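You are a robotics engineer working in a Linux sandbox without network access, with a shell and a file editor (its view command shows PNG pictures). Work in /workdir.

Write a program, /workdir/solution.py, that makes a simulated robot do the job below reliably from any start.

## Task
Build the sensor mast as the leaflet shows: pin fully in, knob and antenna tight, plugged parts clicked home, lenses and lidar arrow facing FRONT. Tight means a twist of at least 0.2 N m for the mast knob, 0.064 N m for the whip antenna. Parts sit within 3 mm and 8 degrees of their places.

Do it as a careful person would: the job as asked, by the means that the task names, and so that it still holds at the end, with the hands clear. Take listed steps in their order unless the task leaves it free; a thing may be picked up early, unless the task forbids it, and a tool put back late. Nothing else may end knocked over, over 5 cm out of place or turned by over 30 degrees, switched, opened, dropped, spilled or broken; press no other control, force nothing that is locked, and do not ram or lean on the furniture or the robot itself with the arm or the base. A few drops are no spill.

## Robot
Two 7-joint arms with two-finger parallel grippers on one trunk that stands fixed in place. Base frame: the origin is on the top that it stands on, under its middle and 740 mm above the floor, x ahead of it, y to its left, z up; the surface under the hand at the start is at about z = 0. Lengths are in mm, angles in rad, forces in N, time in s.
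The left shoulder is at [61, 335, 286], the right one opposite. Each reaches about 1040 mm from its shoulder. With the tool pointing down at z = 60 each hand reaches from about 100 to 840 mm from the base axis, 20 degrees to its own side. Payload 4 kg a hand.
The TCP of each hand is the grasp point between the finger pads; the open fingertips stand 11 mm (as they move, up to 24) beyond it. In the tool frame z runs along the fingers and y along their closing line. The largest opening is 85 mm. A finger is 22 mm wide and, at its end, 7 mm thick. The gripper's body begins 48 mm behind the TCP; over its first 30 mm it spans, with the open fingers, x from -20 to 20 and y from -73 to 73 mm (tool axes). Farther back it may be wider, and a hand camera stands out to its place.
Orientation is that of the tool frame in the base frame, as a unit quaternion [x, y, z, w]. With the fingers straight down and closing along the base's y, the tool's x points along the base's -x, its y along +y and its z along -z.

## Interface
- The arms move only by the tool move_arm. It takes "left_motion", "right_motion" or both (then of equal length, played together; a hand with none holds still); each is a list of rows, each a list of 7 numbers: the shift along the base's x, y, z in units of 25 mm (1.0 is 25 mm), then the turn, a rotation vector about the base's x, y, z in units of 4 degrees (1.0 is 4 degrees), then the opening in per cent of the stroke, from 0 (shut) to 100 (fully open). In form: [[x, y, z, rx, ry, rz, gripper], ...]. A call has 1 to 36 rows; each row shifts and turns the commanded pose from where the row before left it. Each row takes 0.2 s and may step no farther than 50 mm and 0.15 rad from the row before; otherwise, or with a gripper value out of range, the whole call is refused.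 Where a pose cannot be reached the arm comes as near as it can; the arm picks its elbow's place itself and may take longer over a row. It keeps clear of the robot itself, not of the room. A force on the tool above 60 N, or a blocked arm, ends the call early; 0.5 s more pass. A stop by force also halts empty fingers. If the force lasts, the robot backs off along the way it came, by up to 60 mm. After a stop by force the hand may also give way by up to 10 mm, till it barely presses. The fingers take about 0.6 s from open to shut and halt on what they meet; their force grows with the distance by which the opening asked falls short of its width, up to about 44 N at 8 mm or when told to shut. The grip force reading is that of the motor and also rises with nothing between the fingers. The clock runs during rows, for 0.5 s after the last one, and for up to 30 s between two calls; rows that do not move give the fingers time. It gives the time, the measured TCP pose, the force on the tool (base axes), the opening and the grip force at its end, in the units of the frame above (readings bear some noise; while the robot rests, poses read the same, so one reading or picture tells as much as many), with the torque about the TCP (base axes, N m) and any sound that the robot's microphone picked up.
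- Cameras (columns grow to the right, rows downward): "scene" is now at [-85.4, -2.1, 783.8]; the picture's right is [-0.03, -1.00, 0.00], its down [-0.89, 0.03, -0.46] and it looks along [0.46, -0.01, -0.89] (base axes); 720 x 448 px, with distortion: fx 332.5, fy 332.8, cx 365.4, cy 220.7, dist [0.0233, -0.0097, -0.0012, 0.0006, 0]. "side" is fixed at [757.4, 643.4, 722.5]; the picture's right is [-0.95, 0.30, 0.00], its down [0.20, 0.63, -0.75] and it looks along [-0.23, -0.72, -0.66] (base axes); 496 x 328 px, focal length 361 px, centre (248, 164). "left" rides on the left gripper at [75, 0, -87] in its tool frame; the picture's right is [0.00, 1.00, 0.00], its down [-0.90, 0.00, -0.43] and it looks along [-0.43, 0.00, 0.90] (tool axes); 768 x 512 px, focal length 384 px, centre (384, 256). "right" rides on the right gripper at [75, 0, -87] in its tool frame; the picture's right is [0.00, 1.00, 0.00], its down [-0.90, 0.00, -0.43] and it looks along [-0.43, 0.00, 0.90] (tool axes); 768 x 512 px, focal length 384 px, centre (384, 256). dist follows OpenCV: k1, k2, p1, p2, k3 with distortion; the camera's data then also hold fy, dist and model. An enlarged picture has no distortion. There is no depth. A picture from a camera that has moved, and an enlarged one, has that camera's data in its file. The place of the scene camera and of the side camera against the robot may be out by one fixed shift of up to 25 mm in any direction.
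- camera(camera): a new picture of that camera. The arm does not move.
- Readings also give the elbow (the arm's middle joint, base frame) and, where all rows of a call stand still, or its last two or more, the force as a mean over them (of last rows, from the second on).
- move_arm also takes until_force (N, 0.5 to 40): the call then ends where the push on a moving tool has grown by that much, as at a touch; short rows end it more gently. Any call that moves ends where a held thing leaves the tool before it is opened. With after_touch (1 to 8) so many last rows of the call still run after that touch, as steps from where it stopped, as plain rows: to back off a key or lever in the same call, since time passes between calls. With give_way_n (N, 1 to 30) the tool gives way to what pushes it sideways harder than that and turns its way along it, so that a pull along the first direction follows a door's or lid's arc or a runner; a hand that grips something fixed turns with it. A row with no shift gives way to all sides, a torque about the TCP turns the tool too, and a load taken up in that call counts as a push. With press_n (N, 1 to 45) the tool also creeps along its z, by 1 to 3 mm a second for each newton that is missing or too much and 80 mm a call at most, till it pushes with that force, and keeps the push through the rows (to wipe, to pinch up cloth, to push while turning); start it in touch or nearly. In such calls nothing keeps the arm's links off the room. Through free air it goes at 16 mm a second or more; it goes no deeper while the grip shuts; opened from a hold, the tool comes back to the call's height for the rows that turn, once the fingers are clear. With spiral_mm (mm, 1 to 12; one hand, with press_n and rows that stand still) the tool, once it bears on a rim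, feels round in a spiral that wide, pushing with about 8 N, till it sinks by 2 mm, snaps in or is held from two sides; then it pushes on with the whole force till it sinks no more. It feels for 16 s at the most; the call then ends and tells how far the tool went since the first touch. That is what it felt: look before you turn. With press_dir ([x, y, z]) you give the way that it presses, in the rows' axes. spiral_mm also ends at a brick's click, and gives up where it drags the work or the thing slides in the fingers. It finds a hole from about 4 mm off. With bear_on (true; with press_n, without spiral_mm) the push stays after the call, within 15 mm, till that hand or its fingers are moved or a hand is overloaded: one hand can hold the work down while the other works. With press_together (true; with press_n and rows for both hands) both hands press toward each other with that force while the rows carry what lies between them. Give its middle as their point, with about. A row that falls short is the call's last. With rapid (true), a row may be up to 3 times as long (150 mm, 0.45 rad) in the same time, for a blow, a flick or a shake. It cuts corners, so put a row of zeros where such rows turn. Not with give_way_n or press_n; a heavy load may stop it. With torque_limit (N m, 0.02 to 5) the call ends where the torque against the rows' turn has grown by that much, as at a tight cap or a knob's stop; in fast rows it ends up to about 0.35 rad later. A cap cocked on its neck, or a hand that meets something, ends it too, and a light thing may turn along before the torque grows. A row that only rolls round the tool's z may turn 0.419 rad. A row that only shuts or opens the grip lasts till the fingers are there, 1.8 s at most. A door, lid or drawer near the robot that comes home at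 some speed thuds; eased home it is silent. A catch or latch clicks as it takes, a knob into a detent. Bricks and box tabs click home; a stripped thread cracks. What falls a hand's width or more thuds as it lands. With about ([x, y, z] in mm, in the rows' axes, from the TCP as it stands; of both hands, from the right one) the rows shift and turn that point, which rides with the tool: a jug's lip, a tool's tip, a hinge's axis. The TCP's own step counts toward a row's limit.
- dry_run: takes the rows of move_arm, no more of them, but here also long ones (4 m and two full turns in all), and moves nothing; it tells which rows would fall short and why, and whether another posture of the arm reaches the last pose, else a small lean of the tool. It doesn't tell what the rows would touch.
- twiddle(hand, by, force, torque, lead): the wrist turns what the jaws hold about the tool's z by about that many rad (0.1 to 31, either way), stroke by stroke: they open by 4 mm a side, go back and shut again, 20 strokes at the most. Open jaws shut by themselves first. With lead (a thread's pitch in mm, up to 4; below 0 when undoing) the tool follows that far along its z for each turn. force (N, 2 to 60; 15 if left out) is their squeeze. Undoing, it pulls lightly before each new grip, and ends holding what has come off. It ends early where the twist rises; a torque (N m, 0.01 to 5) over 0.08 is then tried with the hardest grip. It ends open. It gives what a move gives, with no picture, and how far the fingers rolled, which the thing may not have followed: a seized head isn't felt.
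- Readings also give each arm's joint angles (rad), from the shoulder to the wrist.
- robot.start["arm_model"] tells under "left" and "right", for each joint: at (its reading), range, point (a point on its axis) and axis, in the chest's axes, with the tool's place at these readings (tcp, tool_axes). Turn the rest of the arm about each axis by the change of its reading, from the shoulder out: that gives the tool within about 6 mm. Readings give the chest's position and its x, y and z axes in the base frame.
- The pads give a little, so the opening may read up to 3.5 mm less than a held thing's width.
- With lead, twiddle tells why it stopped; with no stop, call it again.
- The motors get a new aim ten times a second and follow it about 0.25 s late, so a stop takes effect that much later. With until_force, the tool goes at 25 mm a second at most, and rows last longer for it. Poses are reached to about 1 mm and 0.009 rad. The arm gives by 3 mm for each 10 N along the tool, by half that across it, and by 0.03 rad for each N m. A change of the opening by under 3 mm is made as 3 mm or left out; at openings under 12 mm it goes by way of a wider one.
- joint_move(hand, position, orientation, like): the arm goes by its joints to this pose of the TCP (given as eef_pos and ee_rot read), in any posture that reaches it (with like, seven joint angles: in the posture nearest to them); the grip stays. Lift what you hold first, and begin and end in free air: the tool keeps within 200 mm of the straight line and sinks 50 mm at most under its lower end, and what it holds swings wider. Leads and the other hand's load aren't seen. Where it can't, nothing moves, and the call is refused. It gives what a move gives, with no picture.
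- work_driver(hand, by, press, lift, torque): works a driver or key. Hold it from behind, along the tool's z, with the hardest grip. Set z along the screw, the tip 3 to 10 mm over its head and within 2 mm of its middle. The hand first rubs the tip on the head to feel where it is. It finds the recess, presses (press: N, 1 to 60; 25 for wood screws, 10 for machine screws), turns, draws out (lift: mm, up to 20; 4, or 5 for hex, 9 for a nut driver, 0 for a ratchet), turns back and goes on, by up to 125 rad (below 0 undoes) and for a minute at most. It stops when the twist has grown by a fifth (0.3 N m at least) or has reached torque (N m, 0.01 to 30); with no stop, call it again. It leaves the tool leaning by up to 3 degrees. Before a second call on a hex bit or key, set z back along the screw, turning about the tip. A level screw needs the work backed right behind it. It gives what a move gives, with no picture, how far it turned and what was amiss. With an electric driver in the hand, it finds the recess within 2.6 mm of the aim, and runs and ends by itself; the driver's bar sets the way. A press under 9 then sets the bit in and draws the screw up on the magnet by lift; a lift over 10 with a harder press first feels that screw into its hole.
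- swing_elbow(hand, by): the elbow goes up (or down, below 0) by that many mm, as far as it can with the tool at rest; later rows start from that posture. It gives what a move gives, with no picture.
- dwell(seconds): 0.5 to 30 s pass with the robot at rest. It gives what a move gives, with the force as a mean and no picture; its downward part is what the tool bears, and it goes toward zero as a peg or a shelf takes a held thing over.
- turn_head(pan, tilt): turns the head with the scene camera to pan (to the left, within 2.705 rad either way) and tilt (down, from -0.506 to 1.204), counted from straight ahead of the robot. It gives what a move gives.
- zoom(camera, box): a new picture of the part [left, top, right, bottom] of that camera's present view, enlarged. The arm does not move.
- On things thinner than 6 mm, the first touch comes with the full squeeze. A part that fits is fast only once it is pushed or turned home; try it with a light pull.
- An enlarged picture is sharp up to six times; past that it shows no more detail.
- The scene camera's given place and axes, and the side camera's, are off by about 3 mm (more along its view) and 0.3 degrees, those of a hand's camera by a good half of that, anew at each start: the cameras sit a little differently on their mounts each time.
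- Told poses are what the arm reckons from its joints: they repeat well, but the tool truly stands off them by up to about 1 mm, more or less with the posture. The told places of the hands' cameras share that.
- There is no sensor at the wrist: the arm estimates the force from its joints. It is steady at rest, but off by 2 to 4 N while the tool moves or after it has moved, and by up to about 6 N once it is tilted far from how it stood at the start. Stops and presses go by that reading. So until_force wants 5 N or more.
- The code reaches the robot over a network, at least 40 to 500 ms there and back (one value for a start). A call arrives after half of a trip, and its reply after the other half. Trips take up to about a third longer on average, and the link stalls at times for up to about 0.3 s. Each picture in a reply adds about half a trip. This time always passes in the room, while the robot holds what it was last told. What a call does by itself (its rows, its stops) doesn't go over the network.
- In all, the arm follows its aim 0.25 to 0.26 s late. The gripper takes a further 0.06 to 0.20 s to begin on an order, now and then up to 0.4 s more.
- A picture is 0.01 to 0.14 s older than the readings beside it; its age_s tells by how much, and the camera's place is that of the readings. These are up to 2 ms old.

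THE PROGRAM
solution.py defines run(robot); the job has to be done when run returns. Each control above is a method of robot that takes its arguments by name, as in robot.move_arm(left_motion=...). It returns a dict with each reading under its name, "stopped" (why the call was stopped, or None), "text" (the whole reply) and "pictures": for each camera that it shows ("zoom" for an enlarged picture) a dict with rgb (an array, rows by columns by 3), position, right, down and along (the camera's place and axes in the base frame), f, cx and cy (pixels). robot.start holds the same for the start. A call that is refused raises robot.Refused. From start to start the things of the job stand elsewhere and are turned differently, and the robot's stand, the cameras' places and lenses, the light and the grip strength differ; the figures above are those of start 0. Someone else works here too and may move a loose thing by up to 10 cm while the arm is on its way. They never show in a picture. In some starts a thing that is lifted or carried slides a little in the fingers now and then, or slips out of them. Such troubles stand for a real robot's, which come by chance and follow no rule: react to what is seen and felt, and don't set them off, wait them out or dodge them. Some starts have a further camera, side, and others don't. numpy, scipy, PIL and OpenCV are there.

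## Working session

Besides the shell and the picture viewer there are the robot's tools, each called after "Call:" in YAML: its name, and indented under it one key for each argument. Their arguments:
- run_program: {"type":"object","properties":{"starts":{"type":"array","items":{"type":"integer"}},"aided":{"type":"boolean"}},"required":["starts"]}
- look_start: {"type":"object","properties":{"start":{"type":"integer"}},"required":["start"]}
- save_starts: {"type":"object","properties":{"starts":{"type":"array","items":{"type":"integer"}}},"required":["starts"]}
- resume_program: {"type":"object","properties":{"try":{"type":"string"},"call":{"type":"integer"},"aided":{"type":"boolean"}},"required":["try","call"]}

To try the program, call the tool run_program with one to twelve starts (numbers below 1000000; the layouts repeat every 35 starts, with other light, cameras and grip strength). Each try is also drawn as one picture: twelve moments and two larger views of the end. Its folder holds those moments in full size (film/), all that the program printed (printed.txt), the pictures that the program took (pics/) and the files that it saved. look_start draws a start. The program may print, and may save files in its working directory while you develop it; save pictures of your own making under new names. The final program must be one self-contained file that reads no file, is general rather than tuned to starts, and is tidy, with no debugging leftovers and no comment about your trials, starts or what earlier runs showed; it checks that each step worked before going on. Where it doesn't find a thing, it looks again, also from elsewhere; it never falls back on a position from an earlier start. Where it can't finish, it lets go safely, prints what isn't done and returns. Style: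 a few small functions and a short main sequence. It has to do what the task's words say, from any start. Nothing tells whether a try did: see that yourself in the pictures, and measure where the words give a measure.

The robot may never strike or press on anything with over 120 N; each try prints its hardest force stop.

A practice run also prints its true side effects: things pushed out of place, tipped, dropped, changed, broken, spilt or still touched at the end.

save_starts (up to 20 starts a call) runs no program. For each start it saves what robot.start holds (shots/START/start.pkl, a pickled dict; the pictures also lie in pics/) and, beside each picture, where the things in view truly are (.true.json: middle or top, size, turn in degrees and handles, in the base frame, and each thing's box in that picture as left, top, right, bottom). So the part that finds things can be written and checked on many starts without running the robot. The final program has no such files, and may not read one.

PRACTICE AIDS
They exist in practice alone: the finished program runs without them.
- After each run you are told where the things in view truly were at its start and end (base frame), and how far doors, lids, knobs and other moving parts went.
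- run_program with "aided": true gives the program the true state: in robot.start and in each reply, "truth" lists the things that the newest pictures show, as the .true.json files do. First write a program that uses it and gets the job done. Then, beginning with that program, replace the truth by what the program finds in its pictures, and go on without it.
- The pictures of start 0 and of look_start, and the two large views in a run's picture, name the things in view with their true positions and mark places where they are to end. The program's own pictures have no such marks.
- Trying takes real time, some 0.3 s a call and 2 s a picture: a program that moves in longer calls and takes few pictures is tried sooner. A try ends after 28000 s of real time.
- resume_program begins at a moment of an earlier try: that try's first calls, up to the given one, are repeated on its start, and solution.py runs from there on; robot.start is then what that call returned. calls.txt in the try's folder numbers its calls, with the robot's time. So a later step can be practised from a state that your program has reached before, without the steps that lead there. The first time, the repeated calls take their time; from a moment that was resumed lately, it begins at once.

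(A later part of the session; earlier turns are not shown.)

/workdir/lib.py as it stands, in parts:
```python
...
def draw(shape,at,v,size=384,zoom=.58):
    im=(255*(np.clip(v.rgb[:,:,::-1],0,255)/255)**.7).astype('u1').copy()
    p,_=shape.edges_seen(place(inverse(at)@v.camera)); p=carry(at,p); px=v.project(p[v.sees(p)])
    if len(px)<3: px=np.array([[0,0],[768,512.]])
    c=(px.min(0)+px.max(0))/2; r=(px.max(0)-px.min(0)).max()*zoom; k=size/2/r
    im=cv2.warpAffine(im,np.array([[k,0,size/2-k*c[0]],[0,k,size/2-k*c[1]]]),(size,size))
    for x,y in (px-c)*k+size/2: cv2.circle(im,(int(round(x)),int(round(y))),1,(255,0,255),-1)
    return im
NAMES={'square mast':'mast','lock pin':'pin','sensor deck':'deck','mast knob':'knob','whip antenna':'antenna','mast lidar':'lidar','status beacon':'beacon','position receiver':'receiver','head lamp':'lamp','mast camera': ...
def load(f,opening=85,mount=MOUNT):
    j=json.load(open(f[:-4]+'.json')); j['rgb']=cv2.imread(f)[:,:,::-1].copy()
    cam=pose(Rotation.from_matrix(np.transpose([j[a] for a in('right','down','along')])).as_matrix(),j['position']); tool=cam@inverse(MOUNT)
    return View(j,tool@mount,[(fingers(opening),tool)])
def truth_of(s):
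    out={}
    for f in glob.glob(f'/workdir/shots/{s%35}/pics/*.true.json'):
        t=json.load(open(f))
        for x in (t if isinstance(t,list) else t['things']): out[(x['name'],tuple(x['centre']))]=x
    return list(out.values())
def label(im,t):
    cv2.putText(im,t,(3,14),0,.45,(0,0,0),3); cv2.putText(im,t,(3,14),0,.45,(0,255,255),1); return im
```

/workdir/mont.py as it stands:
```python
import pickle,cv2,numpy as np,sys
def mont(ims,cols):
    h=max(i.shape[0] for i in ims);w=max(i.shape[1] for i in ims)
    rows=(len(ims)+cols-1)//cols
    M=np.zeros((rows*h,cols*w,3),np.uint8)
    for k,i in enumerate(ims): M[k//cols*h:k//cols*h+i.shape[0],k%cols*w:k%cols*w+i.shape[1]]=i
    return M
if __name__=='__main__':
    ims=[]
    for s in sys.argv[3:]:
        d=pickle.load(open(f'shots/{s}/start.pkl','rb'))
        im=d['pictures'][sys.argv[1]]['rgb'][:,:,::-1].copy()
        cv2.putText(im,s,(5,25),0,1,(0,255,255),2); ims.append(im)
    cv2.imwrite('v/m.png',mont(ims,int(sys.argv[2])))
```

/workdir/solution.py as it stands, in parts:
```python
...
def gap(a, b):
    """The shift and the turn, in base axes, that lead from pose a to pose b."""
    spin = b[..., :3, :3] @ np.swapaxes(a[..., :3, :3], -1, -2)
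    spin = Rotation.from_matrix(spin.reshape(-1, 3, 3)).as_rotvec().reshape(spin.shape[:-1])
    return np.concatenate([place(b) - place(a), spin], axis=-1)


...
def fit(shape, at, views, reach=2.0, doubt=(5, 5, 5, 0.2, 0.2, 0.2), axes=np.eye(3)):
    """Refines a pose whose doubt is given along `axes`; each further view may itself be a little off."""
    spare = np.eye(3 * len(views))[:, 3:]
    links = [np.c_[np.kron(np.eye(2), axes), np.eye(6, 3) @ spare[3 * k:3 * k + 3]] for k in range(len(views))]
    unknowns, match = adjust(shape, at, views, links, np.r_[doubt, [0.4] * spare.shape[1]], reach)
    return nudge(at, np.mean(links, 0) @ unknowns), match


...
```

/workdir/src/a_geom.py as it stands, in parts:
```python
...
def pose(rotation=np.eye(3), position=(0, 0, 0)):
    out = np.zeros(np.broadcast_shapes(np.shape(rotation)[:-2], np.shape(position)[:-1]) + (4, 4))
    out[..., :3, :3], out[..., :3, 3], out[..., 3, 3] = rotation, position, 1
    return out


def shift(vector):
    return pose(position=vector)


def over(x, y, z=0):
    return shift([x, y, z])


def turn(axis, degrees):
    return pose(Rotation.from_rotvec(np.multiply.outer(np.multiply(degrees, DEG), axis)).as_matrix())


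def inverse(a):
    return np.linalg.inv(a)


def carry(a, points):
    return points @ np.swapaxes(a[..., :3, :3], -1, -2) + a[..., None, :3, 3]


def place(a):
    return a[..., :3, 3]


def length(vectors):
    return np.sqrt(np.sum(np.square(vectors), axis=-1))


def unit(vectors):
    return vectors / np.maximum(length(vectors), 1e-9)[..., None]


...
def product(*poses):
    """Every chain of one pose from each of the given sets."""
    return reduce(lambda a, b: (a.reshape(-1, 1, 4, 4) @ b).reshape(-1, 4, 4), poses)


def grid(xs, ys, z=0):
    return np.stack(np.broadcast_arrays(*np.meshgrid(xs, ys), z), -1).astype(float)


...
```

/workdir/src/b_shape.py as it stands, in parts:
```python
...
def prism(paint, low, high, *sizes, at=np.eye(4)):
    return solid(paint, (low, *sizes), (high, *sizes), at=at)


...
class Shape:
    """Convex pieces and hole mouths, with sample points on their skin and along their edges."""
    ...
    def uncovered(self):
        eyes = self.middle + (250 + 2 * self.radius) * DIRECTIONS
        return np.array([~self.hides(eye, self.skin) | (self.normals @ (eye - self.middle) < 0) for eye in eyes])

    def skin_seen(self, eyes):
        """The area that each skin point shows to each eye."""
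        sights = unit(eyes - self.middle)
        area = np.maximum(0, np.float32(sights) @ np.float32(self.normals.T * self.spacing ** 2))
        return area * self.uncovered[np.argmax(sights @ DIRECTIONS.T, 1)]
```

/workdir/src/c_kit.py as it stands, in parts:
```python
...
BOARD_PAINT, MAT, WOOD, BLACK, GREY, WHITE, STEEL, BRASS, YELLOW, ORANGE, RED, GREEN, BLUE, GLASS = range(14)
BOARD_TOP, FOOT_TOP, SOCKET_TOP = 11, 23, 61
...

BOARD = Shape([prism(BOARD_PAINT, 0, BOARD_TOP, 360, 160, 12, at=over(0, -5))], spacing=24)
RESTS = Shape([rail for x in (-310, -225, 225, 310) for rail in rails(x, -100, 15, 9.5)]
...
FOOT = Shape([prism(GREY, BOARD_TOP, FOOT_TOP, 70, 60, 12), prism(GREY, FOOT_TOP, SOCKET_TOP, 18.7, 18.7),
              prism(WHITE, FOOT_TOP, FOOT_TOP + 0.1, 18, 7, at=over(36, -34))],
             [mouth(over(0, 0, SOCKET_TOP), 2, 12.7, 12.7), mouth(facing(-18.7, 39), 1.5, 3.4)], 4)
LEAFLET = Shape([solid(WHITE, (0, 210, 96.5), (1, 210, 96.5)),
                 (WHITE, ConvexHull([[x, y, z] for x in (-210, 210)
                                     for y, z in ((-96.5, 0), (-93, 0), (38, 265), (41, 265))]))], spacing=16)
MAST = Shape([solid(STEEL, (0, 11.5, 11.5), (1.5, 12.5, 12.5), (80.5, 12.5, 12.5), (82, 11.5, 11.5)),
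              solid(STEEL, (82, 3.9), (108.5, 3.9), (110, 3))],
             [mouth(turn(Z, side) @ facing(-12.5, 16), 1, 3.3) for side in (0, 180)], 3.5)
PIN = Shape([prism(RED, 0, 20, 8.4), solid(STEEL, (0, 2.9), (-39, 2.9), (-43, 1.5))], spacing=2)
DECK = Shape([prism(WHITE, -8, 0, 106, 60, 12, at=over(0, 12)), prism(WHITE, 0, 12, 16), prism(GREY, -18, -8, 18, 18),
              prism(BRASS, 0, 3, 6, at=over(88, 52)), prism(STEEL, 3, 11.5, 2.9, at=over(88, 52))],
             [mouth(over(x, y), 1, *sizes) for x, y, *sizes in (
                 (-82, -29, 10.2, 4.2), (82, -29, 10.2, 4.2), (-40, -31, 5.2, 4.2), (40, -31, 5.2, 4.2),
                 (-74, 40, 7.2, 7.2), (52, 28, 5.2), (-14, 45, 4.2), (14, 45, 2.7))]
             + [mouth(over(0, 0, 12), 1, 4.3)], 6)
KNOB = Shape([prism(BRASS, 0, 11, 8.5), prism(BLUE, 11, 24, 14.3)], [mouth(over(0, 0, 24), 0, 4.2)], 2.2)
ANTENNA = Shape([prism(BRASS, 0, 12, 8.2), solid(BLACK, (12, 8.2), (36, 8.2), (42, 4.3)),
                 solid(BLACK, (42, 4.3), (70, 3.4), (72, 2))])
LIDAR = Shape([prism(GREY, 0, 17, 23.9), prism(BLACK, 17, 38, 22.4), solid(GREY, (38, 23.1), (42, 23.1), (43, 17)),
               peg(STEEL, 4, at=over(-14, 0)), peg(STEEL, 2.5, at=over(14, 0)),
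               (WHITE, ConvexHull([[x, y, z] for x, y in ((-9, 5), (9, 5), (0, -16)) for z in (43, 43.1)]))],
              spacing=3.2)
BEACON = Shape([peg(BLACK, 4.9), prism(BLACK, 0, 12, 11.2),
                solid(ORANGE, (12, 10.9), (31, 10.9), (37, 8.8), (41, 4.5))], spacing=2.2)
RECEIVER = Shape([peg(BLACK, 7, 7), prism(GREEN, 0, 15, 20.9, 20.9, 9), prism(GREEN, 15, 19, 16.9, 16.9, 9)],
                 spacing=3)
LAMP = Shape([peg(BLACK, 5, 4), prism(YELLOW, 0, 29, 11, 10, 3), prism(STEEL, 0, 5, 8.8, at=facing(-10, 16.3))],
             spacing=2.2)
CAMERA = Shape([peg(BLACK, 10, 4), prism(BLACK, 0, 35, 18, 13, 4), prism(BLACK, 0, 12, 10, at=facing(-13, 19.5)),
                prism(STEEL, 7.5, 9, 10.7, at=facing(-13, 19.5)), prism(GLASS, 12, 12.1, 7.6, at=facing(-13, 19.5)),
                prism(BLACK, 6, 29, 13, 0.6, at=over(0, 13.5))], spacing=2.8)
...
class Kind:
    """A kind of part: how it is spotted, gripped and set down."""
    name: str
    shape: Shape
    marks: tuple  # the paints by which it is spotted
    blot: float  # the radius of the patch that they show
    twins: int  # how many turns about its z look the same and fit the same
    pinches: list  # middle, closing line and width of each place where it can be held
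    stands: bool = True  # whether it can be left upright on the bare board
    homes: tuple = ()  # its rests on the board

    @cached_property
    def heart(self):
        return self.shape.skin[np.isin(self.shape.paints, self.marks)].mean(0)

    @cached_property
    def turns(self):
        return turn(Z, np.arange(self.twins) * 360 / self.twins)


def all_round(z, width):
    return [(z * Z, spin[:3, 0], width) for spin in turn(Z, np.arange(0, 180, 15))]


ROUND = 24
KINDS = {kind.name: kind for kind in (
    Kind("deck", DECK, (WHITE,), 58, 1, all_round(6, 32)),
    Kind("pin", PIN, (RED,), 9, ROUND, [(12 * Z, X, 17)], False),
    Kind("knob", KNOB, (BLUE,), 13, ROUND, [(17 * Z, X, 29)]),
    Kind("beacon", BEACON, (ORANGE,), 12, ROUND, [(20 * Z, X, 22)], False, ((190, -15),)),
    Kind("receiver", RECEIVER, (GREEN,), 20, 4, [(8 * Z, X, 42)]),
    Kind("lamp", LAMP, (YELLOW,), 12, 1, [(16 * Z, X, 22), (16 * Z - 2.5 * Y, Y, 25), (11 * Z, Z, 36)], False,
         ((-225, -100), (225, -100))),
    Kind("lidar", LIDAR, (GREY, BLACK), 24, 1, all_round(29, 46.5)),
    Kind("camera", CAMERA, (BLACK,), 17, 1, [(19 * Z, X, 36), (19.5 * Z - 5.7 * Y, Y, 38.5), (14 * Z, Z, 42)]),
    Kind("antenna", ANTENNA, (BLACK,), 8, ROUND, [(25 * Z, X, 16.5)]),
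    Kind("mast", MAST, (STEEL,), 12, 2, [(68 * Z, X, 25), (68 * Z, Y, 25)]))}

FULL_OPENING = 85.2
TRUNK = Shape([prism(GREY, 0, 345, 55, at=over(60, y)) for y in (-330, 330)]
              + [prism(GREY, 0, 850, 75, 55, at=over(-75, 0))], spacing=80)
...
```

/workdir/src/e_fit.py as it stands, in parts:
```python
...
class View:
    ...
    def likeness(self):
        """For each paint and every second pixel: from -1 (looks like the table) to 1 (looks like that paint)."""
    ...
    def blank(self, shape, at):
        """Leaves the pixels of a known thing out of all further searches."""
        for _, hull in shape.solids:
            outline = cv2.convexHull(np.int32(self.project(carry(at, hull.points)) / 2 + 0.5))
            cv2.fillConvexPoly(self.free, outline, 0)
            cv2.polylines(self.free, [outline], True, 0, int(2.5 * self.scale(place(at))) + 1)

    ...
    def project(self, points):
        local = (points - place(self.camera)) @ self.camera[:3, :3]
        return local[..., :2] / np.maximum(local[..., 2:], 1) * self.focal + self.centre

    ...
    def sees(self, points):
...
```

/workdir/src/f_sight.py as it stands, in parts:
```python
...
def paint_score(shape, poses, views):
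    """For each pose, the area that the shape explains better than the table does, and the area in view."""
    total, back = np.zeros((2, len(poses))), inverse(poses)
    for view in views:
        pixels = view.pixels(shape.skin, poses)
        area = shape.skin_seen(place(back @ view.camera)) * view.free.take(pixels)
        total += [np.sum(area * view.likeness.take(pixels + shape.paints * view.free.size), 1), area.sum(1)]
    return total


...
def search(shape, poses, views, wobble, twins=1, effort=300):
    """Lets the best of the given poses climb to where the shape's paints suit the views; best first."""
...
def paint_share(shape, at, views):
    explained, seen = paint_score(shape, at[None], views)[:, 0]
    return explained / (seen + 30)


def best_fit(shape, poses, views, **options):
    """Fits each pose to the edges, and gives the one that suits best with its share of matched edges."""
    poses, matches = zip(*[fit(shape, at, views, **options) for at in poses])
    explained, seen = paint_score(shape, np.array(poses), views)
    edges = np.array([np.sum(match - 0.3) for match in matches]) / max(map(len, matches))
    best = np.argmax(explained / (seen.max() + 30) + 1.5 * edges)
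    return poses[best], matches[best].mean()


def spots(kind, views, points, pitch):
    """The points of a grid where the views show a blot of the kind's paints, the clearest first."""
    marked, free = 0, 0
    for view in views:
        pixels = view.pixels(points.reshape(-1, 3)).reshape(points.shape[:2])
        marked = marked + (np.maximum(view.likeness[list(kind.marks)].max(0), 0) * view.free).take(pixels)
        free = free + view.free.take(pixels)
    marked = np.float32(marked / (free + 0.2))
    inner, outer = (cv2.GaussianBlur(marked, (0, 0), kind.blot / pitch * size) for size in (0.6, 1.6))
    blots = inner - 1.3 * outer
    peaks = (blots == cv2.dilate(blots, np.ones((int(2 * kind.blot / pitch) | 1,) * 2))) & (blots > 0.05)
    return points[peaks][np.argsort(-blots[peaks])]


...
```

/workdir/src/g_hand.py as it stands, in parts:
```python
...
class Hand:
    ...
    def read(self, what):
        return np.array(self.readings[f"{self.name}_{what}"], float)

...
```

```bash
cd /workdir && python3 - <<'E'
s=open('src/f_sight.py').read()
a=s.index('def spots'); 
s=s[:a]+'''def spots(kind, views, kit):
    """Where on the table the views show a blot of the kind's paints, and how clearly; the clearest first."""
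    found = []
    for height in kind.heights:
        points = carry(kit, grid(np.arange(-520, 560, 3), np.arange(-230, 300, 3), height))
        marked, free = 0, 0.3
        for view in views:
            pixels = view.pixels(points.reshape(-1, 3)).reshape(points.shape[:2])
            marked += (np.maximum(view.likeness[list(kind.marks)].max(0), 0) * view.free).take(pixels)
            free += view.free.take(pixels)
        inner, outer = (cv2.GaussianBlur(np.float32(marked / free), (0, 0), kind.blot * size) for size in (0.2, 0.55))
        blots = inner - 1.3 * outer
        peaks = (blots == cv2.dilate(blots, np.ones((int(kind.blot) | 1,) * 2))) & (blots > 0.02)
        found += zip(blots[peaks], points[peaks])
    return sorted(found, key=lambda spot: -spot[0])


def guesses(kind, spot, views, effort=300):
    """The poses in which a part may rest on a level top at the spot."""
    poses = product(turn(Z, np.arange(0, 360, 15)), kind.shape.lies)
    poses[:, :3, 3] += (spot - place(poses @ shift(kind.heart))) * [1, 1, 0] + 8 * Z
    return search(kind.shape, poses, views, [3, 3, 3, 0, 0, 4 / kind.shape.radius], kind.twins, effort)


def locate(kind, views, kit):
    """The rough pose of the likeliest part of a kind in views of the whole table, or None."""
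    best, merit = None, 0.3
    for clearness, spot in spots(kind, views, kit)[:3]:
        near = [view for view in views if view.sees(spot[None])[0]] or views
        at = guesses(kind, spot, near, 100)[0]
        score = 2 * clearness + paint_share(kind.shape, at, near)
        if score > merit:
            best, merit = at, score
    return best


def recognise(kind, rough, views):
    """The pose of a part in close views, and the share of its edges that they bear out."""
    shape, heart = kind.shape, shift(kind.heart)
    resting = guesses(kind, place(rough @ heart), views)
    tumbled = product(shift(place(resting[0] @ heart)), LEANS, turn(Z, np.arange(0, 360 / kind.twins, 20)))
    tumbled = search(shape, tumbled @ inverse(heart), views, np.repeat([3, 4 / shape.radius], 3), kind.twins)
    at, _ = best_fit(shape, [rough, *resting[:4], *tumbled[:4]], views)
    flips = at @ heart @ pose(Rotation.create_group("O").as_matrix()) @ inverse(heart)
    flips = search(shape, flips, views, np.repeat([shape.radius / 9, 0], 3), kind.twins, 160)
    return best_fit(shape, [at, *flips[:6]], views)


def find_standing(shape, views, pitch):
    """The likeliest poses of a large thing that stands upright somewhere on the table."""
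    places = shift(grid(np.arange(50, 900, pitch), np.arange(-600, 600, pitch)))
    poses = product(places, turn(Z, np.arange(0, 360, 20)))
    return search(shape, poses, views, [pitch / 3, pitch / 3, 0, 0, 0, 0.1], effort=200)


'''
open('src/f_sight.py','w').write(s)
s=open('src/c_kit.py').read()
s=s.replace('''    stands: bool = True  # whether it can be left upright on the bare board
    homes: tuple = ()  # its rests on the board
''','''    heights: tuple = (25,)  # about how far over the table that patch may lie
''')
a=s.index('KINDS = '); b=s.index('FULL_OPENING')
s=s[:a]+'''KINDS = {kind.name: kind for kind in (
    Kind("deck", DECK, (WHITE,), 58, 1, all_round(6, 32)),
    Kind("pin", PIN, (RED,), 9, ROUND, [(12 * Z, X, 17)]),
    Kind("knob", KNOB, (BLUE,), 13, ROUND, [(17 * Z, X, 29)]),
    Kind("beacon", BEACON, (ORANGE,), 12, ROUND, [(20 * Z, X, 22)]),
    Kind("receiver", RECEIVER, (GREEN,), 20, 4, [(8 * Z, X, 42)]),
    Kind("lamp", LAMP, (YELLOW,), 12, 1, [(16 * Z, X, 22), (16 * Z - 2.5 * Y, Y, 25), (11 * Z, Z, 36)]),
    Kind("lidar", LIDAR, (GREY, WHITE), 24, 1, all_round(29, 46.5), (50,)),
    Kind("camera", CAMERA, (BLACK,), 17, 1, [(19 * Z, X, 36), (19.5 * Z - 5.5 * Y, Y, 39), (14 * Z, Z, 42)], (35,)),
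    Kind("antenna", ANTENNA, (BLACK,), 8, ROUND, [(25 * Z, X, 16.5)], (18, 42)),
    Kind("mast", MAST, (STEEL,), 12, 2, [(68 * Z, X, 25), (68 * Z, Y, 25)], (32, 93)))}

'''+s[b:]
s=s.replace("LEAFLET = Shape(","FOOT_ON_BOARD = Shape(FOOT.solids + [prism(BOARD_PAINT, 10, BOARD_TOP, 100, 95)], spacing=7)\nLEAFLET = Shape(")
open('src/c_kit.py','w').write(s)
E
cat > t4.py <<'E'
from lib import *
ims=[]
for d in sorted(glob.glob('runs/007_*')):
    s=int(d.split('start')[1]); T=truth_of(s); get=lambda n:[t for t in T if t['name']==n][0]
    vs=[load(x) for x in sorted(glob.glob(d+'/pics/*.png')) if 'zoom' not in x and '/000' not in x]; t0=time.time()
    g=find_standing(FOOT_ON_BOARD,vs[:2],30); kit,m=best_fit(FOOT,product(g[:1],turn(Z,[0,90,180,270])),vs[:2],reach=4,doubt=(9,9,2,.01,.01,.2))
    kit,m2=fit(BOARD,kit,vs[:2],5,(5,5,1,.003,.003,.1))
    tk=over(*get('mast foot')['centre'][:2])@turn(Z,get('mast foot')['yaw']); tl=over(*get('mast leaflet')['centre'][:2])@turn(Z,get('mast leaflet')['yaw'])
    for v in vs: v.blank(FOOT,kit); v.blank(TRUNK,np.eye(4))
    leaf=find_standing(LEAFLET,vs,60)[0]
    print(s,len(vs),gap(tk,kit)*[1,1,1,57,57,57],round(m,2),'leaf',place(inverse(tl)@leaf)[:2],round(gap(tl,leaf)[5]*57),round(paint_share(LEAFLET,leaf,vs),2),round(time.time()-t0,1))
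    for v in vs: v.blank(LEAFLET,leaf)
    v=vs[np.argmax([v.sees(carry(tl,LEAFLET.skin)).sum() for v in vs])]; ims.append(cv2.resize((v.rgb[::2,::2,::-1]*(.6+.4*v.free[...,None])).astype('u1'),(360,240)))
    for k in KINDS.values():
        P=np.array([t['centre'] for t in T if NAMES.get(t['name'])==k.name])
        for _ in P:
            at=locate(k,vs,kit)
            if at is None: print('  none',k.name,end=''); continue
            e=length(P-place(at@shift(k.shape.middle))).min()
            if e>7: print('  ',k.name,round(e),round(paint_share(k.shape,at,vs),2),[sum(int(v.sees(p[None])[0]) for v in vs) for p in P],end='')
            for v in vs: v.blank(k.shape,at)
    print('  ',round(time.time()-t0,1))
cv2.imwrite('v/m.png',mont(ims,4))
E
OMP_NUM_THREADS=1 python3 t4.py
```

```text
1 6 [ 0.85  0.47 -3.43  0.11 -0.11  0.03] 0.77 leaf [-12.03  52.21] 19 0.73 1.8
   deck 13 0.87 [4]   lamp 204 0.94 [3, 5]   lamp 175 0.89 [3, 5]   camera 11 0.62 [3, 3]   mast 330 0.66 [4]   5.7
12 6 [ 0.31  1.8  -3.93  0.07 -0.85 -0.17] 0.77 leaf [-35.97  19.94] -172 0.61 1.6
   camera 451 0.87 [3, 2]   mast 310 0.75 [2]   4.7
15 5 [ 5.49  3.17 -6.16 -1.26  0.04  0.19] 0.73 leaf [ 2.99 -1.01] -1 0.51 1.4
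   deck 17 0.86 [5]   pin 9 0.91 [3]  none receiver   lamp 13 0.84 [4, 2]   lamp 8 0.65 [4, 2]   camera 8 0.91 [4, 2]   antenna 11 0.59 [2]   mast 161 0.35 [3]   4.0
17 6 [ 0.68 -4.03 -5.98 -0.26 -0.82 -0.15] 0.79 leaf [12.7  51.92] 177 0.7 1.6
   deck 23 0.84 [3]   knob 8 0.64 [4]   camera 12 0.74 [3, 3]   antenna 320 0.61 [3]   mast 385 0.34 [4]   4.6
22 6 [ 1.32 -1.38 -1.61  0.27 -0.04 -0.05] 0.72 leaf [-5.18  7.38] -179 0.55 1.6
   deck 20 0.8 [4]   beacon 8 0.83 [3]   lamp 262 0.92 [5, 2]   mast 503 0.71 [5]   4.8
24 4 [-0.22  4.54 -3.21  0.12 -0.34 -0.02] 0.71 leaf [-2.07 -0.89] -178 0.66 1.4
   deck 22 0.87 [2]   knob 7 0.67 [3]   lamp 8 0.67 [2, 3]   camera 10 0.63 [2, 3]   camera 11 0.46 [2, 3]   antenna 12 0.09 [3]   mast 153 0.37 [3]   3.6
27 5 [-1.88  0.18 -5.3  -1.58 -0.65  0.2 ] 0.74 leaf [-1.43  2.18] 0 0.55 1.4
   deck 14 0.73 [4]   pin 8 0.72 [3]   lamp 11 0.6 [4, 3]   lidar 294 0.86 [2]   antenna 7 0.48 [3]   mast 654 0.69 [4]   3.9
3 6 [-1.79  0.14 -2.9   0.2  -0.48  0.27] 0.74 leaf [-13.35  50.18] 19 0.68 1.6
   deck 21 0.85 [4]   camera 7 0.75 [3, 4]   camera 11 0.59 [3, 4]   antenna 307 0.61 [4]   mast 323 0.86 [3]   4.5
30 5 [ 1.83  0.24 -5.07 -1.58 -0.51 -0.1 ] 0.72 leaf [-20.44   2.06] 0 0.59 1.4
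   knob 10 0.68 [3]   beacon 8 0.7 [3]   receiver 7 0.98 [3]   lidar 297 0.76 [2]   camera 12 0.71 [4, 2]   camera 8 0.62 [4, 2]   mast 351 0.59 [4]   4.0
31 6 [ 1.47 -1.16 -3.68  0.    0.01 -0.35] 0.73 leaf [-18.24  46.91] 10 0.71 1.6
   deck 24 0.82 [5]   camera 13 0.64 [5, 3]   antenna 11 0.71 [3]   mast 344 0.69 [4]   4.8
33 6 [ 1.59  0.39 -0.65  0.05  0.09 -0.04] 0.76 leaf [12.83 12.49] -174 0.73 1.6
   deck 13 0.83 [4]   lamp 387 0.94 [4, 3]   camera 168 0.29 [3, 3]   mast 545 0.38 [4]   4.6
34 5 [ 5.44  2.15 -4.87 -0.9  -0.39  0.36] 0.73 leaf [-2.29  1.58] -1 0.53 1.4
   deck 20 0.83 [5]   knob 9 0.61 [3]   beacon 19 0.69 [2]   lamp 18 0.77 [4, 1]   lamp 8 0.58 [4, 1]   lidar 19 0.79 [3]   camera 194 0.68 [4, 0]   mast 653 0.83 [4]   3.6
```

View /workdir/v/m.png

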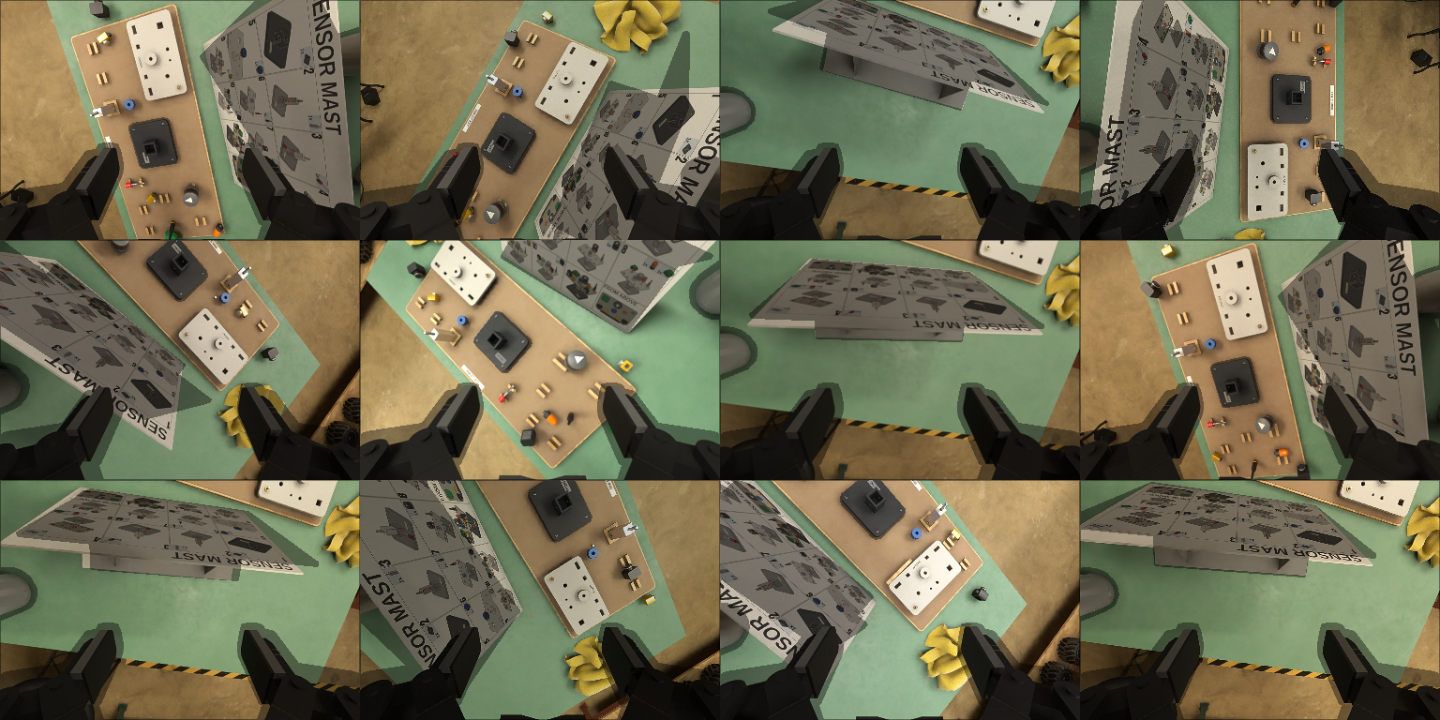

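```bash
cd /workdir && python3 - <<'E'
s=open('src/f_sight.py').read()
s=s.replace('''        pixels = view.pixels(shape.skin, poses)
        area = shape.skin_seen(place(back @ view.camera)) * view.free.take(pixels)
''','''        pixels = view.pixels(shape.skin, poses)
        area = shape.skin_seen(place(back @ view.camera)) * view.free.take(pixels)
''').replace("(seen + 30)","(seen + 1e-4)").replace("(seen.max() + 30)","(seen.max() + 1e-4)")
open('src/f_sight.py','w').write(s)
s=open('src/b_shape.py').read()
s=s[:s.index('    def skin_seen')]+'''    def skin_seen(self, eyes):
        """The solid angle under which each eye sees each skin point."""
        sights = unit(eyes - self.middle)
        spread = sights * np.square(self.spacing / length(eyes - self.middle))[:, None]
        return np.maximum(0, np.float32(spread @ self.normals.T)) * self.uncovered[np.argmax(sights @ DIRECTIONS.T, 1)]


'''
open('src/b_shape.py','w').write(s)
E
cat > t3.py <<'E'
from lib import *
card=Shape([prism(WHITE,0,280,210,1)],spacing=12)
ims=[]
for s in (1,12,17,22,30,31,33,27):
    d=f'runs/007_start{s}'; T=truth_of(s); t=[t for t in T if 'leaflet' in t['name']][0]
    vs=[load(x) for x in sorted(glob.glob(d+'/pics/*.png')) if 'zoom' not in x and 'scene' not in x and 'side' not in x]
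    tl=over(*t['centre'][:2])@turn(Z,t['yaw'])
    g=search(card,product(tl@over(0,-96),turn(X,-np.arange(10,50,3.))),vs,[0,0,0,0,0,0])
    at,m=fit(card,g[0],vs,12,(1,10,10,.1,.001,.01),tl[:3,:3]); l=inverse(tl)@at
    print(s,t['size'],carry(l,np.array([[0,0,0],[0,0,280.]])).ravel(),m.mean())
    v=vs[np.argmax([v.sees(carry(tl,LEAFLET.skin)).sum() for v in vs])]; ims.append(draw(card,at,v,360,.6))
cv2.imwrite('v/m.png',mont(ims,4))
E
OMP_NUM_THREADS=1 python3 t3.py
```

```text
1 [420.0, 193.0, 265.0] [  0.04 -95.58   9.1    1.07  58.12 243.14] 0.7967703064930282
12 [420.0, 193.0, 265.0] [  0.5  -92.99  -5.97   1.59  38.24 241.37] 0.8440309010565675
17 [420.0, 193.0, 265.0] [ -1.29 -93.34  11.86   0.33  69.28 239.79] 0.6692950170259153
22 [420.0, 193.0, 265.0] [ -0.31 -90.45  -4.68   0.62  45.32 240.2 ] 0.83713719789373
30 [420.0, 193.0, 265.0] [ -0.17 -91.82   6.88  -6.12  77.77 229.61] 0.36727406877469143
31 [420.0, 193.0, 265.0] [  0.37 -94.16  -3.28   0.4   34.43 245.44] 0.8098070202104589
33 [420.0, 193.0, 265.0] [ -1.38 -92.46  -9.7   -0.01  38.33 237.88] 0.7693519512864756
27 [420.0, 193.0, 265.0] [ -2.64 -98.17  -4.44  -2.76  55.54 229.59] 0.6009071187887245
```

View /workdir/v/m.png

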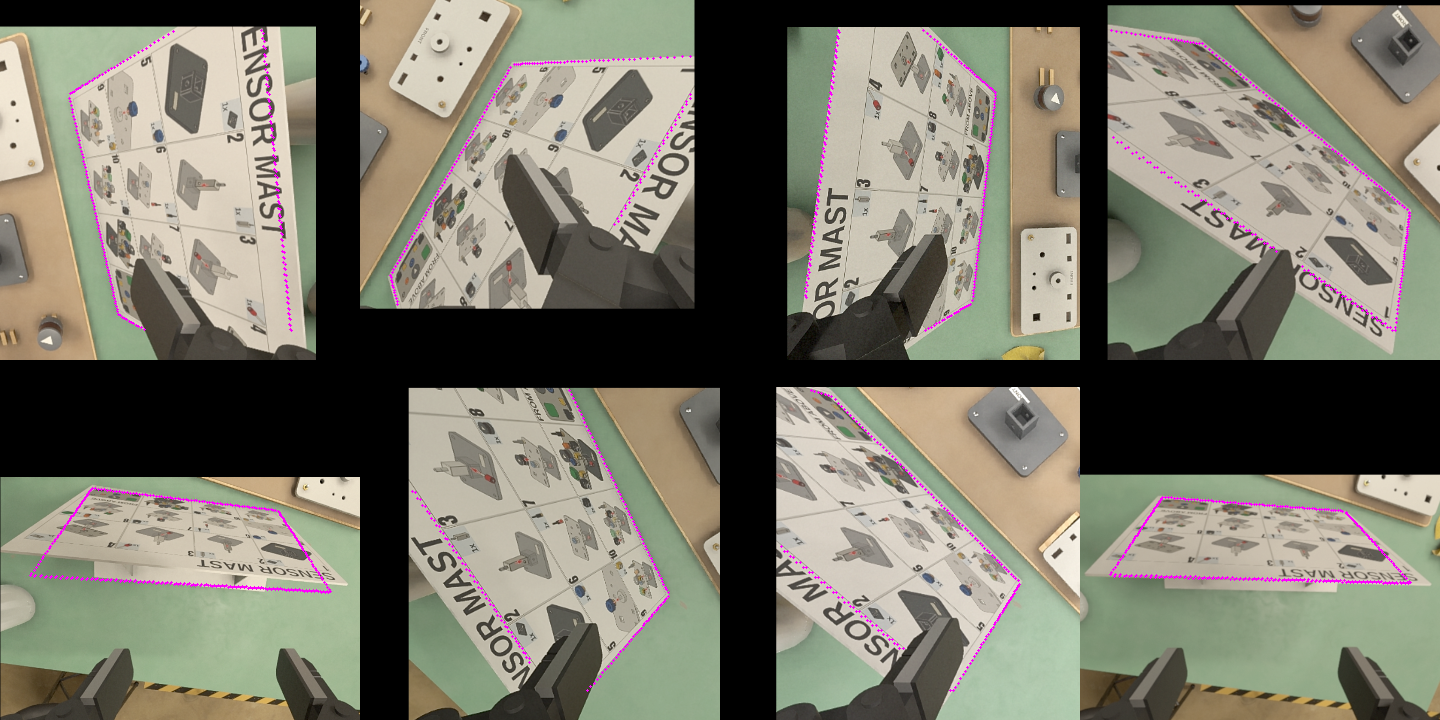

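```bash
cd /workdir && python3 - <<'E'
s=open('src/c_kit.py').read()
a=s.index('LEAFLET = '); b=s.index('MAST = ')
s=s[:a]+'''LEAFLET = Shape([prism(WHITE, 2, 303, 210, 2, at=over(0, -95) @ turn(X, -30)), prism(WHITE, 0, 4, 150, 95),
                 *[(WHITE, ConvexHull([[x + side, y, z] for side in (-2, 2) for y, z in ((-90, 0), (90, 0), (20, 190))]))
                   for x in (-110, 110)]], spacing=20)
'''+s[b:]
s=s.replace("BOARD = Shape([prism(BOARD_PAINT, 0, BOARD_TOP, 360, 160, 12, at=over(0, -5))], spacing=24)","BOARD = Shape([prism(BOARD_PAINT, 0, BOARD_TOP, 359, 159, 12, at=over(0, -5))], spacing=24)\nLABEL = Shape([prism(WHITE, 0, BOARD_TOP, 55, 10, at=over(0, -152))], spacing=24)")
open('src/c_kit.py','w').write(s)
s=open('src/f_sight.py').read()
s=s.replace("marked, free = 0, 0.3","marked, free = 0, np.float32(0.3)")
s=s.replace('''        inner, outer = (cv2.GaussianBlur(np.float32(marked / free), (0, 0), kind.blot * size) for size in (0.2, 0.55))
''','''        inner, outer = (np.divide(*(cv2.GaussianBlur(image, (0, 0), kind.blot * size) for image in (marked, free)))
                        for size in (0.2, 0.55))
''')
open('src/f_sight.py','w').write(s)
s=open('t4.py').read()
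s=s.replace("(9,9,2,.01,.01,.2)","(9,9,.01,1e-4,1e-4,.2)").replace("(5,5,1,.003,.003,.1)","(5,5,.01,1e-5,1e-5,.1)").replace("v.blank(FOOT,kit);","v.blank(FOOT,kit); v.blank(LABEL,kit);")
s=s.replace("        for _ in P:","        C.setdefault(k.name,[]).append(' '.join(('+' if length((P-p)[:,:2]).min()<max(25,k.blot) else '-')+f'{c*100:.0f}' for c,p in spots(k,vs,kit)[:len(P)+len(k.heights)]))\n        for _ in P:").replace("ims=[]","ims=[];C={}").replace("e>7","e>12")+"for k in C: print(k,' | '.join(C[k]))\n"
open('t4.py','w').write(s)
E
OMP_NUM_THREADS=1 python3 t4.py
```

```text
1 6 [-0.8   1.58  1.08  0.   -0.01  0.01] 0.76 leaf [-8.07  0.81] 0 0.66 1.6
   camera 468 0.89 [3, 3]   mast 476 0.2 [4]   5.8
12 6 [-0.96  2.7  -0.12  0.   -0.01 -0.21] 0.76 leaf [ 1.59 16.12] 8 0.62 1.4
   deck 14 0.87 [3]   4.5
15 5 [ 3.29  2.9  -2.24 -0.   -0.    0.23] 0.69 leaf [ 7.3  -0.96] 1 0.57 1.2
   deck 22 0.86 [5]  none receiver   mast 19 0.17 [3]   4.0
17 6 [-2.03 -1.66  0.97  0.   -0.01 -0.1 ] 0.77 leaf [11.38 32.99] 5 0.62 1.4
   lamp 15 0.63 [2, 3]   camera 412 0.86 [3, 3]   antenna 323 0.64 [3]   mast 343 0.66 [4]   4.9
22 6 [-0.37 -1.24  1.19  0.    0.   -0.48] 0.72 leaf [-9.21  3.16] 1 0.54 1.5
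   deck 17 0.78 [4]   camera 196 0.77 [4, 4]   antenna 328 0.77 [3]   5.3
24 4 [-0.7   2.1  -0.35  0.01 -0.01 -0.06] 0.7 leaf [15.75  4.59] -3 0.72 1.3
   receiver 23 0.97 [2]   mast 302 0.2 [3]   3.5
27 5 [-1.25  0.57 -2.23 -0.   -0.    0.32] 0.7 leaf [-11.05   1.85] 0 0.6 1.2
   deck 22 0.82 [4]   receiver 14 0.96 [2]   mast 572 0.74 [4]   3.8
3 6 [-0.08  1.03  0.39  0.   -0.    0.2 ] 0.73 leaf [-12.43  -2.75] 1 0.57 1.4
   camera 194 0.92 [3, 4]   antenna 304 0.73 [4]   mast 511 0.61 [3]   4.5
30 5 [ 0.39  0.78 -2.63 -0.01 -0.    0.  ] 0.68 leaf [-9.54 -0.1 ] -1 0.66 1.2
   lidar 301 0.85 [2]   antenna 479 0.64 [3]   mast 657 0.77 [4]   3.6
31 6 [ 0.09 -0.7  -0.4  -0.   -0.   -0.37] 0.73 leaf [1.72 0.8 ] 3 0.59 1.4
   deck 22 0.81 [5]   mast 425 0.49 [4]   4.5
33 6 [ 0.92  0.79  1.83  0.    0.   -0.02] 0.76 leaf [ 1.45 -0.45] 2 0.68 1.3
   deck 13 0.82 [4]   camera 157 0.59 [3, 3]   mast 446 0.45 [4]   4.3
34 5 [ 3.64  2.45 -1.69 -0.   -0.    0.36] 0.71 leaf [-0.2   0.33] 0 0.58 1.1
   deck 18 0.83 [5]   camera 195 0.69 [4, 0]   mast 648 0.81 [4]   3.3
deck +35 -5 | +35 -14 | +38 -3 | +35 -13 | +37 -10 | +36 -11 | +38 -11 | +34 -5 | +39 -20 | +39 -4 | +38 -8 | +38 -7
pin +48 -6 | +49 -7 | +49 | +49 -11 | +48 -3 | +47 | +49 | -48 | +49 | +46 | +48 -3 | +49
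knob +46 -3 | +42 -2 | +43 -12 | +40 -4 | +42 | +43 | +42 -17 | +44 | +46 -14 | +42 | +45 | +42
beacon +50 -8 | +48 -7 | +43 -5 | +49 -9 | +50 -9 | +50 -4 | +48 -11 | +47 -12 | +37 -7 | +42 -3 | +51 -11 | +48 -9
receiver +48 | +49 |  | +48 -5 | +51 | +50 | +48 | +49 | +50 | +50 | +48 | +50
lamp +44 +37 -14 | +45 +37 -18 | +48 +46 -17 | +47 +40 -15 | +49 +39 -14 | +38 +37 -24 | +45 +42 -18 | +43 +38 -17 | +48 +46 -18 | +45 +38 -17 | +47 +33 -29 | +43 +40 -15
lidar +49 -38 | +48 -40 | +43 -34 | +44 -39 | +47 -47 | +49 -38 | +42 -38 | +44 -39 | +43 -39 | +48 -46 | +48 -40 | +44 -36
camera +46 +40 -34 | +48 +38 -33 | +42 +41 -22 | +44 +41 -36 | +48 +41 -39 | +43 +32 -16 | +47 +43 -23 | +46 +42 -30 | +44 +43 -23 | +41 +40 -15 | +47 +29 -21 | +47 -31 -23
antenna +37 +28 -27 | +38 +38 -37 | +40 +39 -25 | +39 +35 -31 | +38 +36 -32 | +39 +38 -34 | +42 +39 -22 | +37 -36 +27 | +40 +39 -32 | +41 +40 -17 | +41 +32 -21 | +40 +40 -33
mast +34 -20 -18 | +31 +31 -20 | +28 -25 -21 | +34 -22 -21 | +36 -27 -26 | +23 -20 -20 | +41 -27 -25 | -35 -28 +27 | -39 -36 -35 | +34 -22 -21 | +29 -18 -18 | -36 +35 -35
```

```bash
cd /workdir && python3 - <<'E'
s=open('t4.py').read()
s=s.replace("; ims.append(cv2.resize((v.rgb[::2,::2,::-1]*(.6+.4*v.free[...,None])).astype('u1'),(360,240)))","")
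s=s.replace("            for v in vs: v.blank(k.shape,at)","""            if e>30 and (k.name!='mast' or s in(1,17,27,3,31,33)) and k.name!='antenna' or (k.name=='lamp' and s==15):
                v=max(vs,key=lambda v:paint_score(k.shape,at[None],[v])[0,0]) if s!=15 else vs[len(ims)%2+2]; im=(v.rgb[::2,::2,::-1]*.7+(1-v.free[...,None])*[70,0,0]).astype('u1'); cv2.circle(im,tuple(int(x) for x in v.project(place(at@shift(k.heart)))/2),12,(255,0,255),2); ims.append(label(im[:,12:-12].copy(),f'{s} {k.name} {place(inverse(kit)@at).round()}'))
            for v in vs: v.blank(k.shape,at)""")
open('t4.py','w').write(s)
E
OMP_NUM_THREADS=1 python3 t4.py >/dev/null
```

```text
(no output)
```

View /workdir/v/m.png

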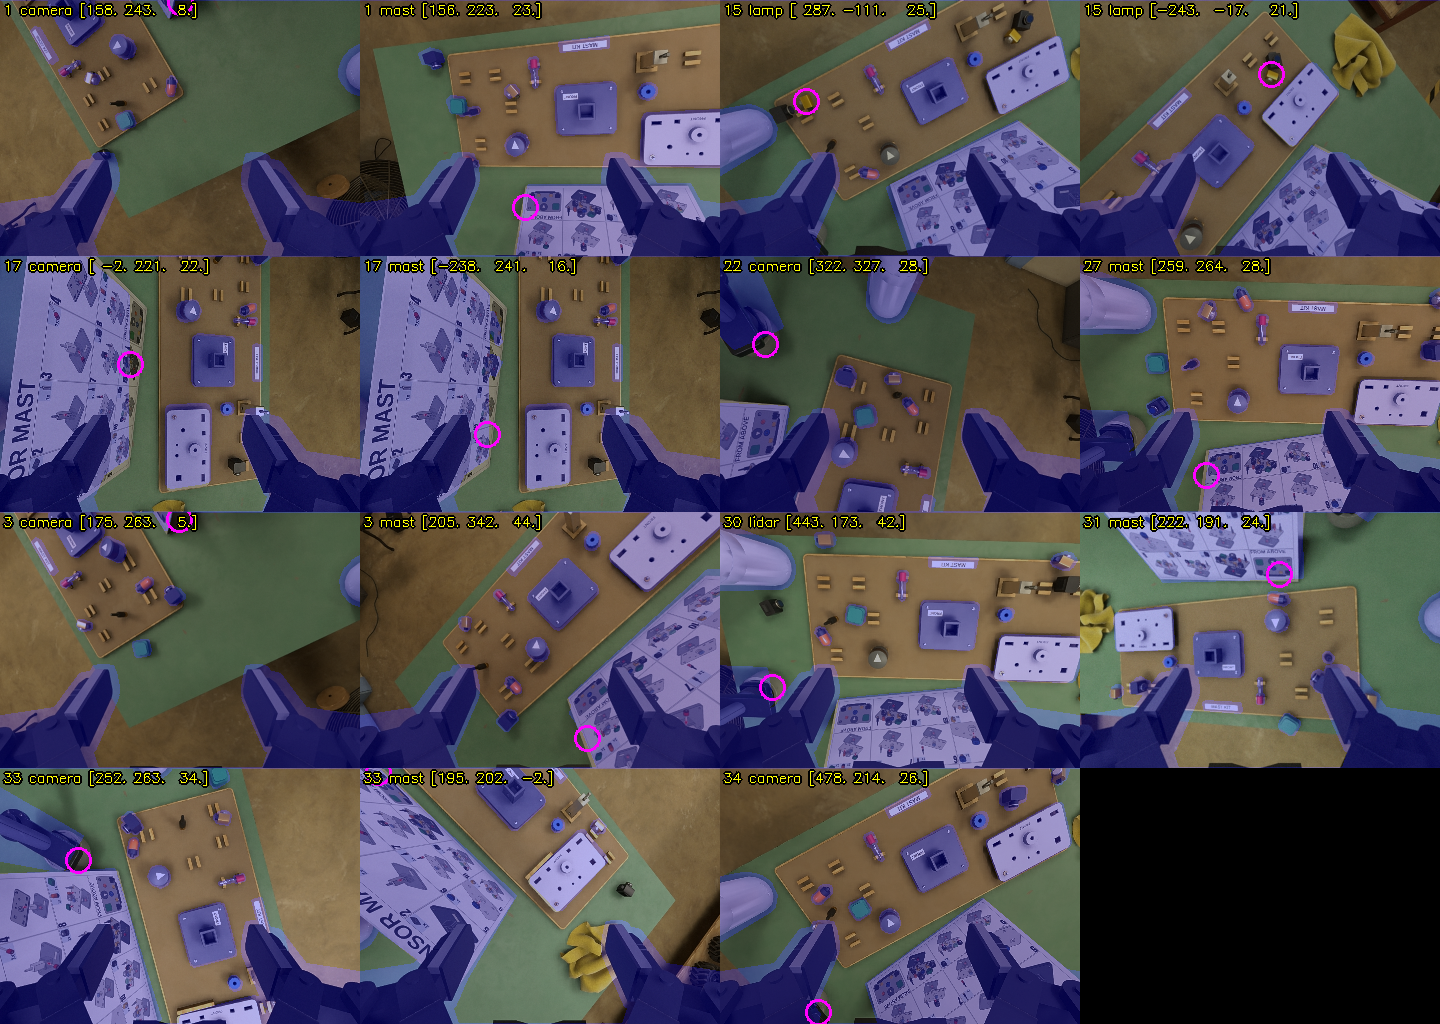

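```bash
cd /workdir && cat > t3.py <<'E'
from lib import *
P=Shape([prism(GREY,0,60,50),prism(GREY,60,420,45,30)],spacing=10)
ims=[]
for s in (22,30,33,27,34,15):
    for x in sorted(glob.glob(f'runs/007_start{s}/pics/*.png')):
        if 'zoom' in x or 'scene' in x: continue
        v=load(x); 
        if v.sees(np.array([[0,0,0],[0,0,100.]])).all() and ('side' not in x or s in(22,30)): ims.append(draw(P,np.eye(4),v,300,.8))
cv2.imwrite('v/m.png',mont(ims[:8],4))
E
OMP_NUM_THREADS=1 python3 t3.py
```

```text
(no output)
```

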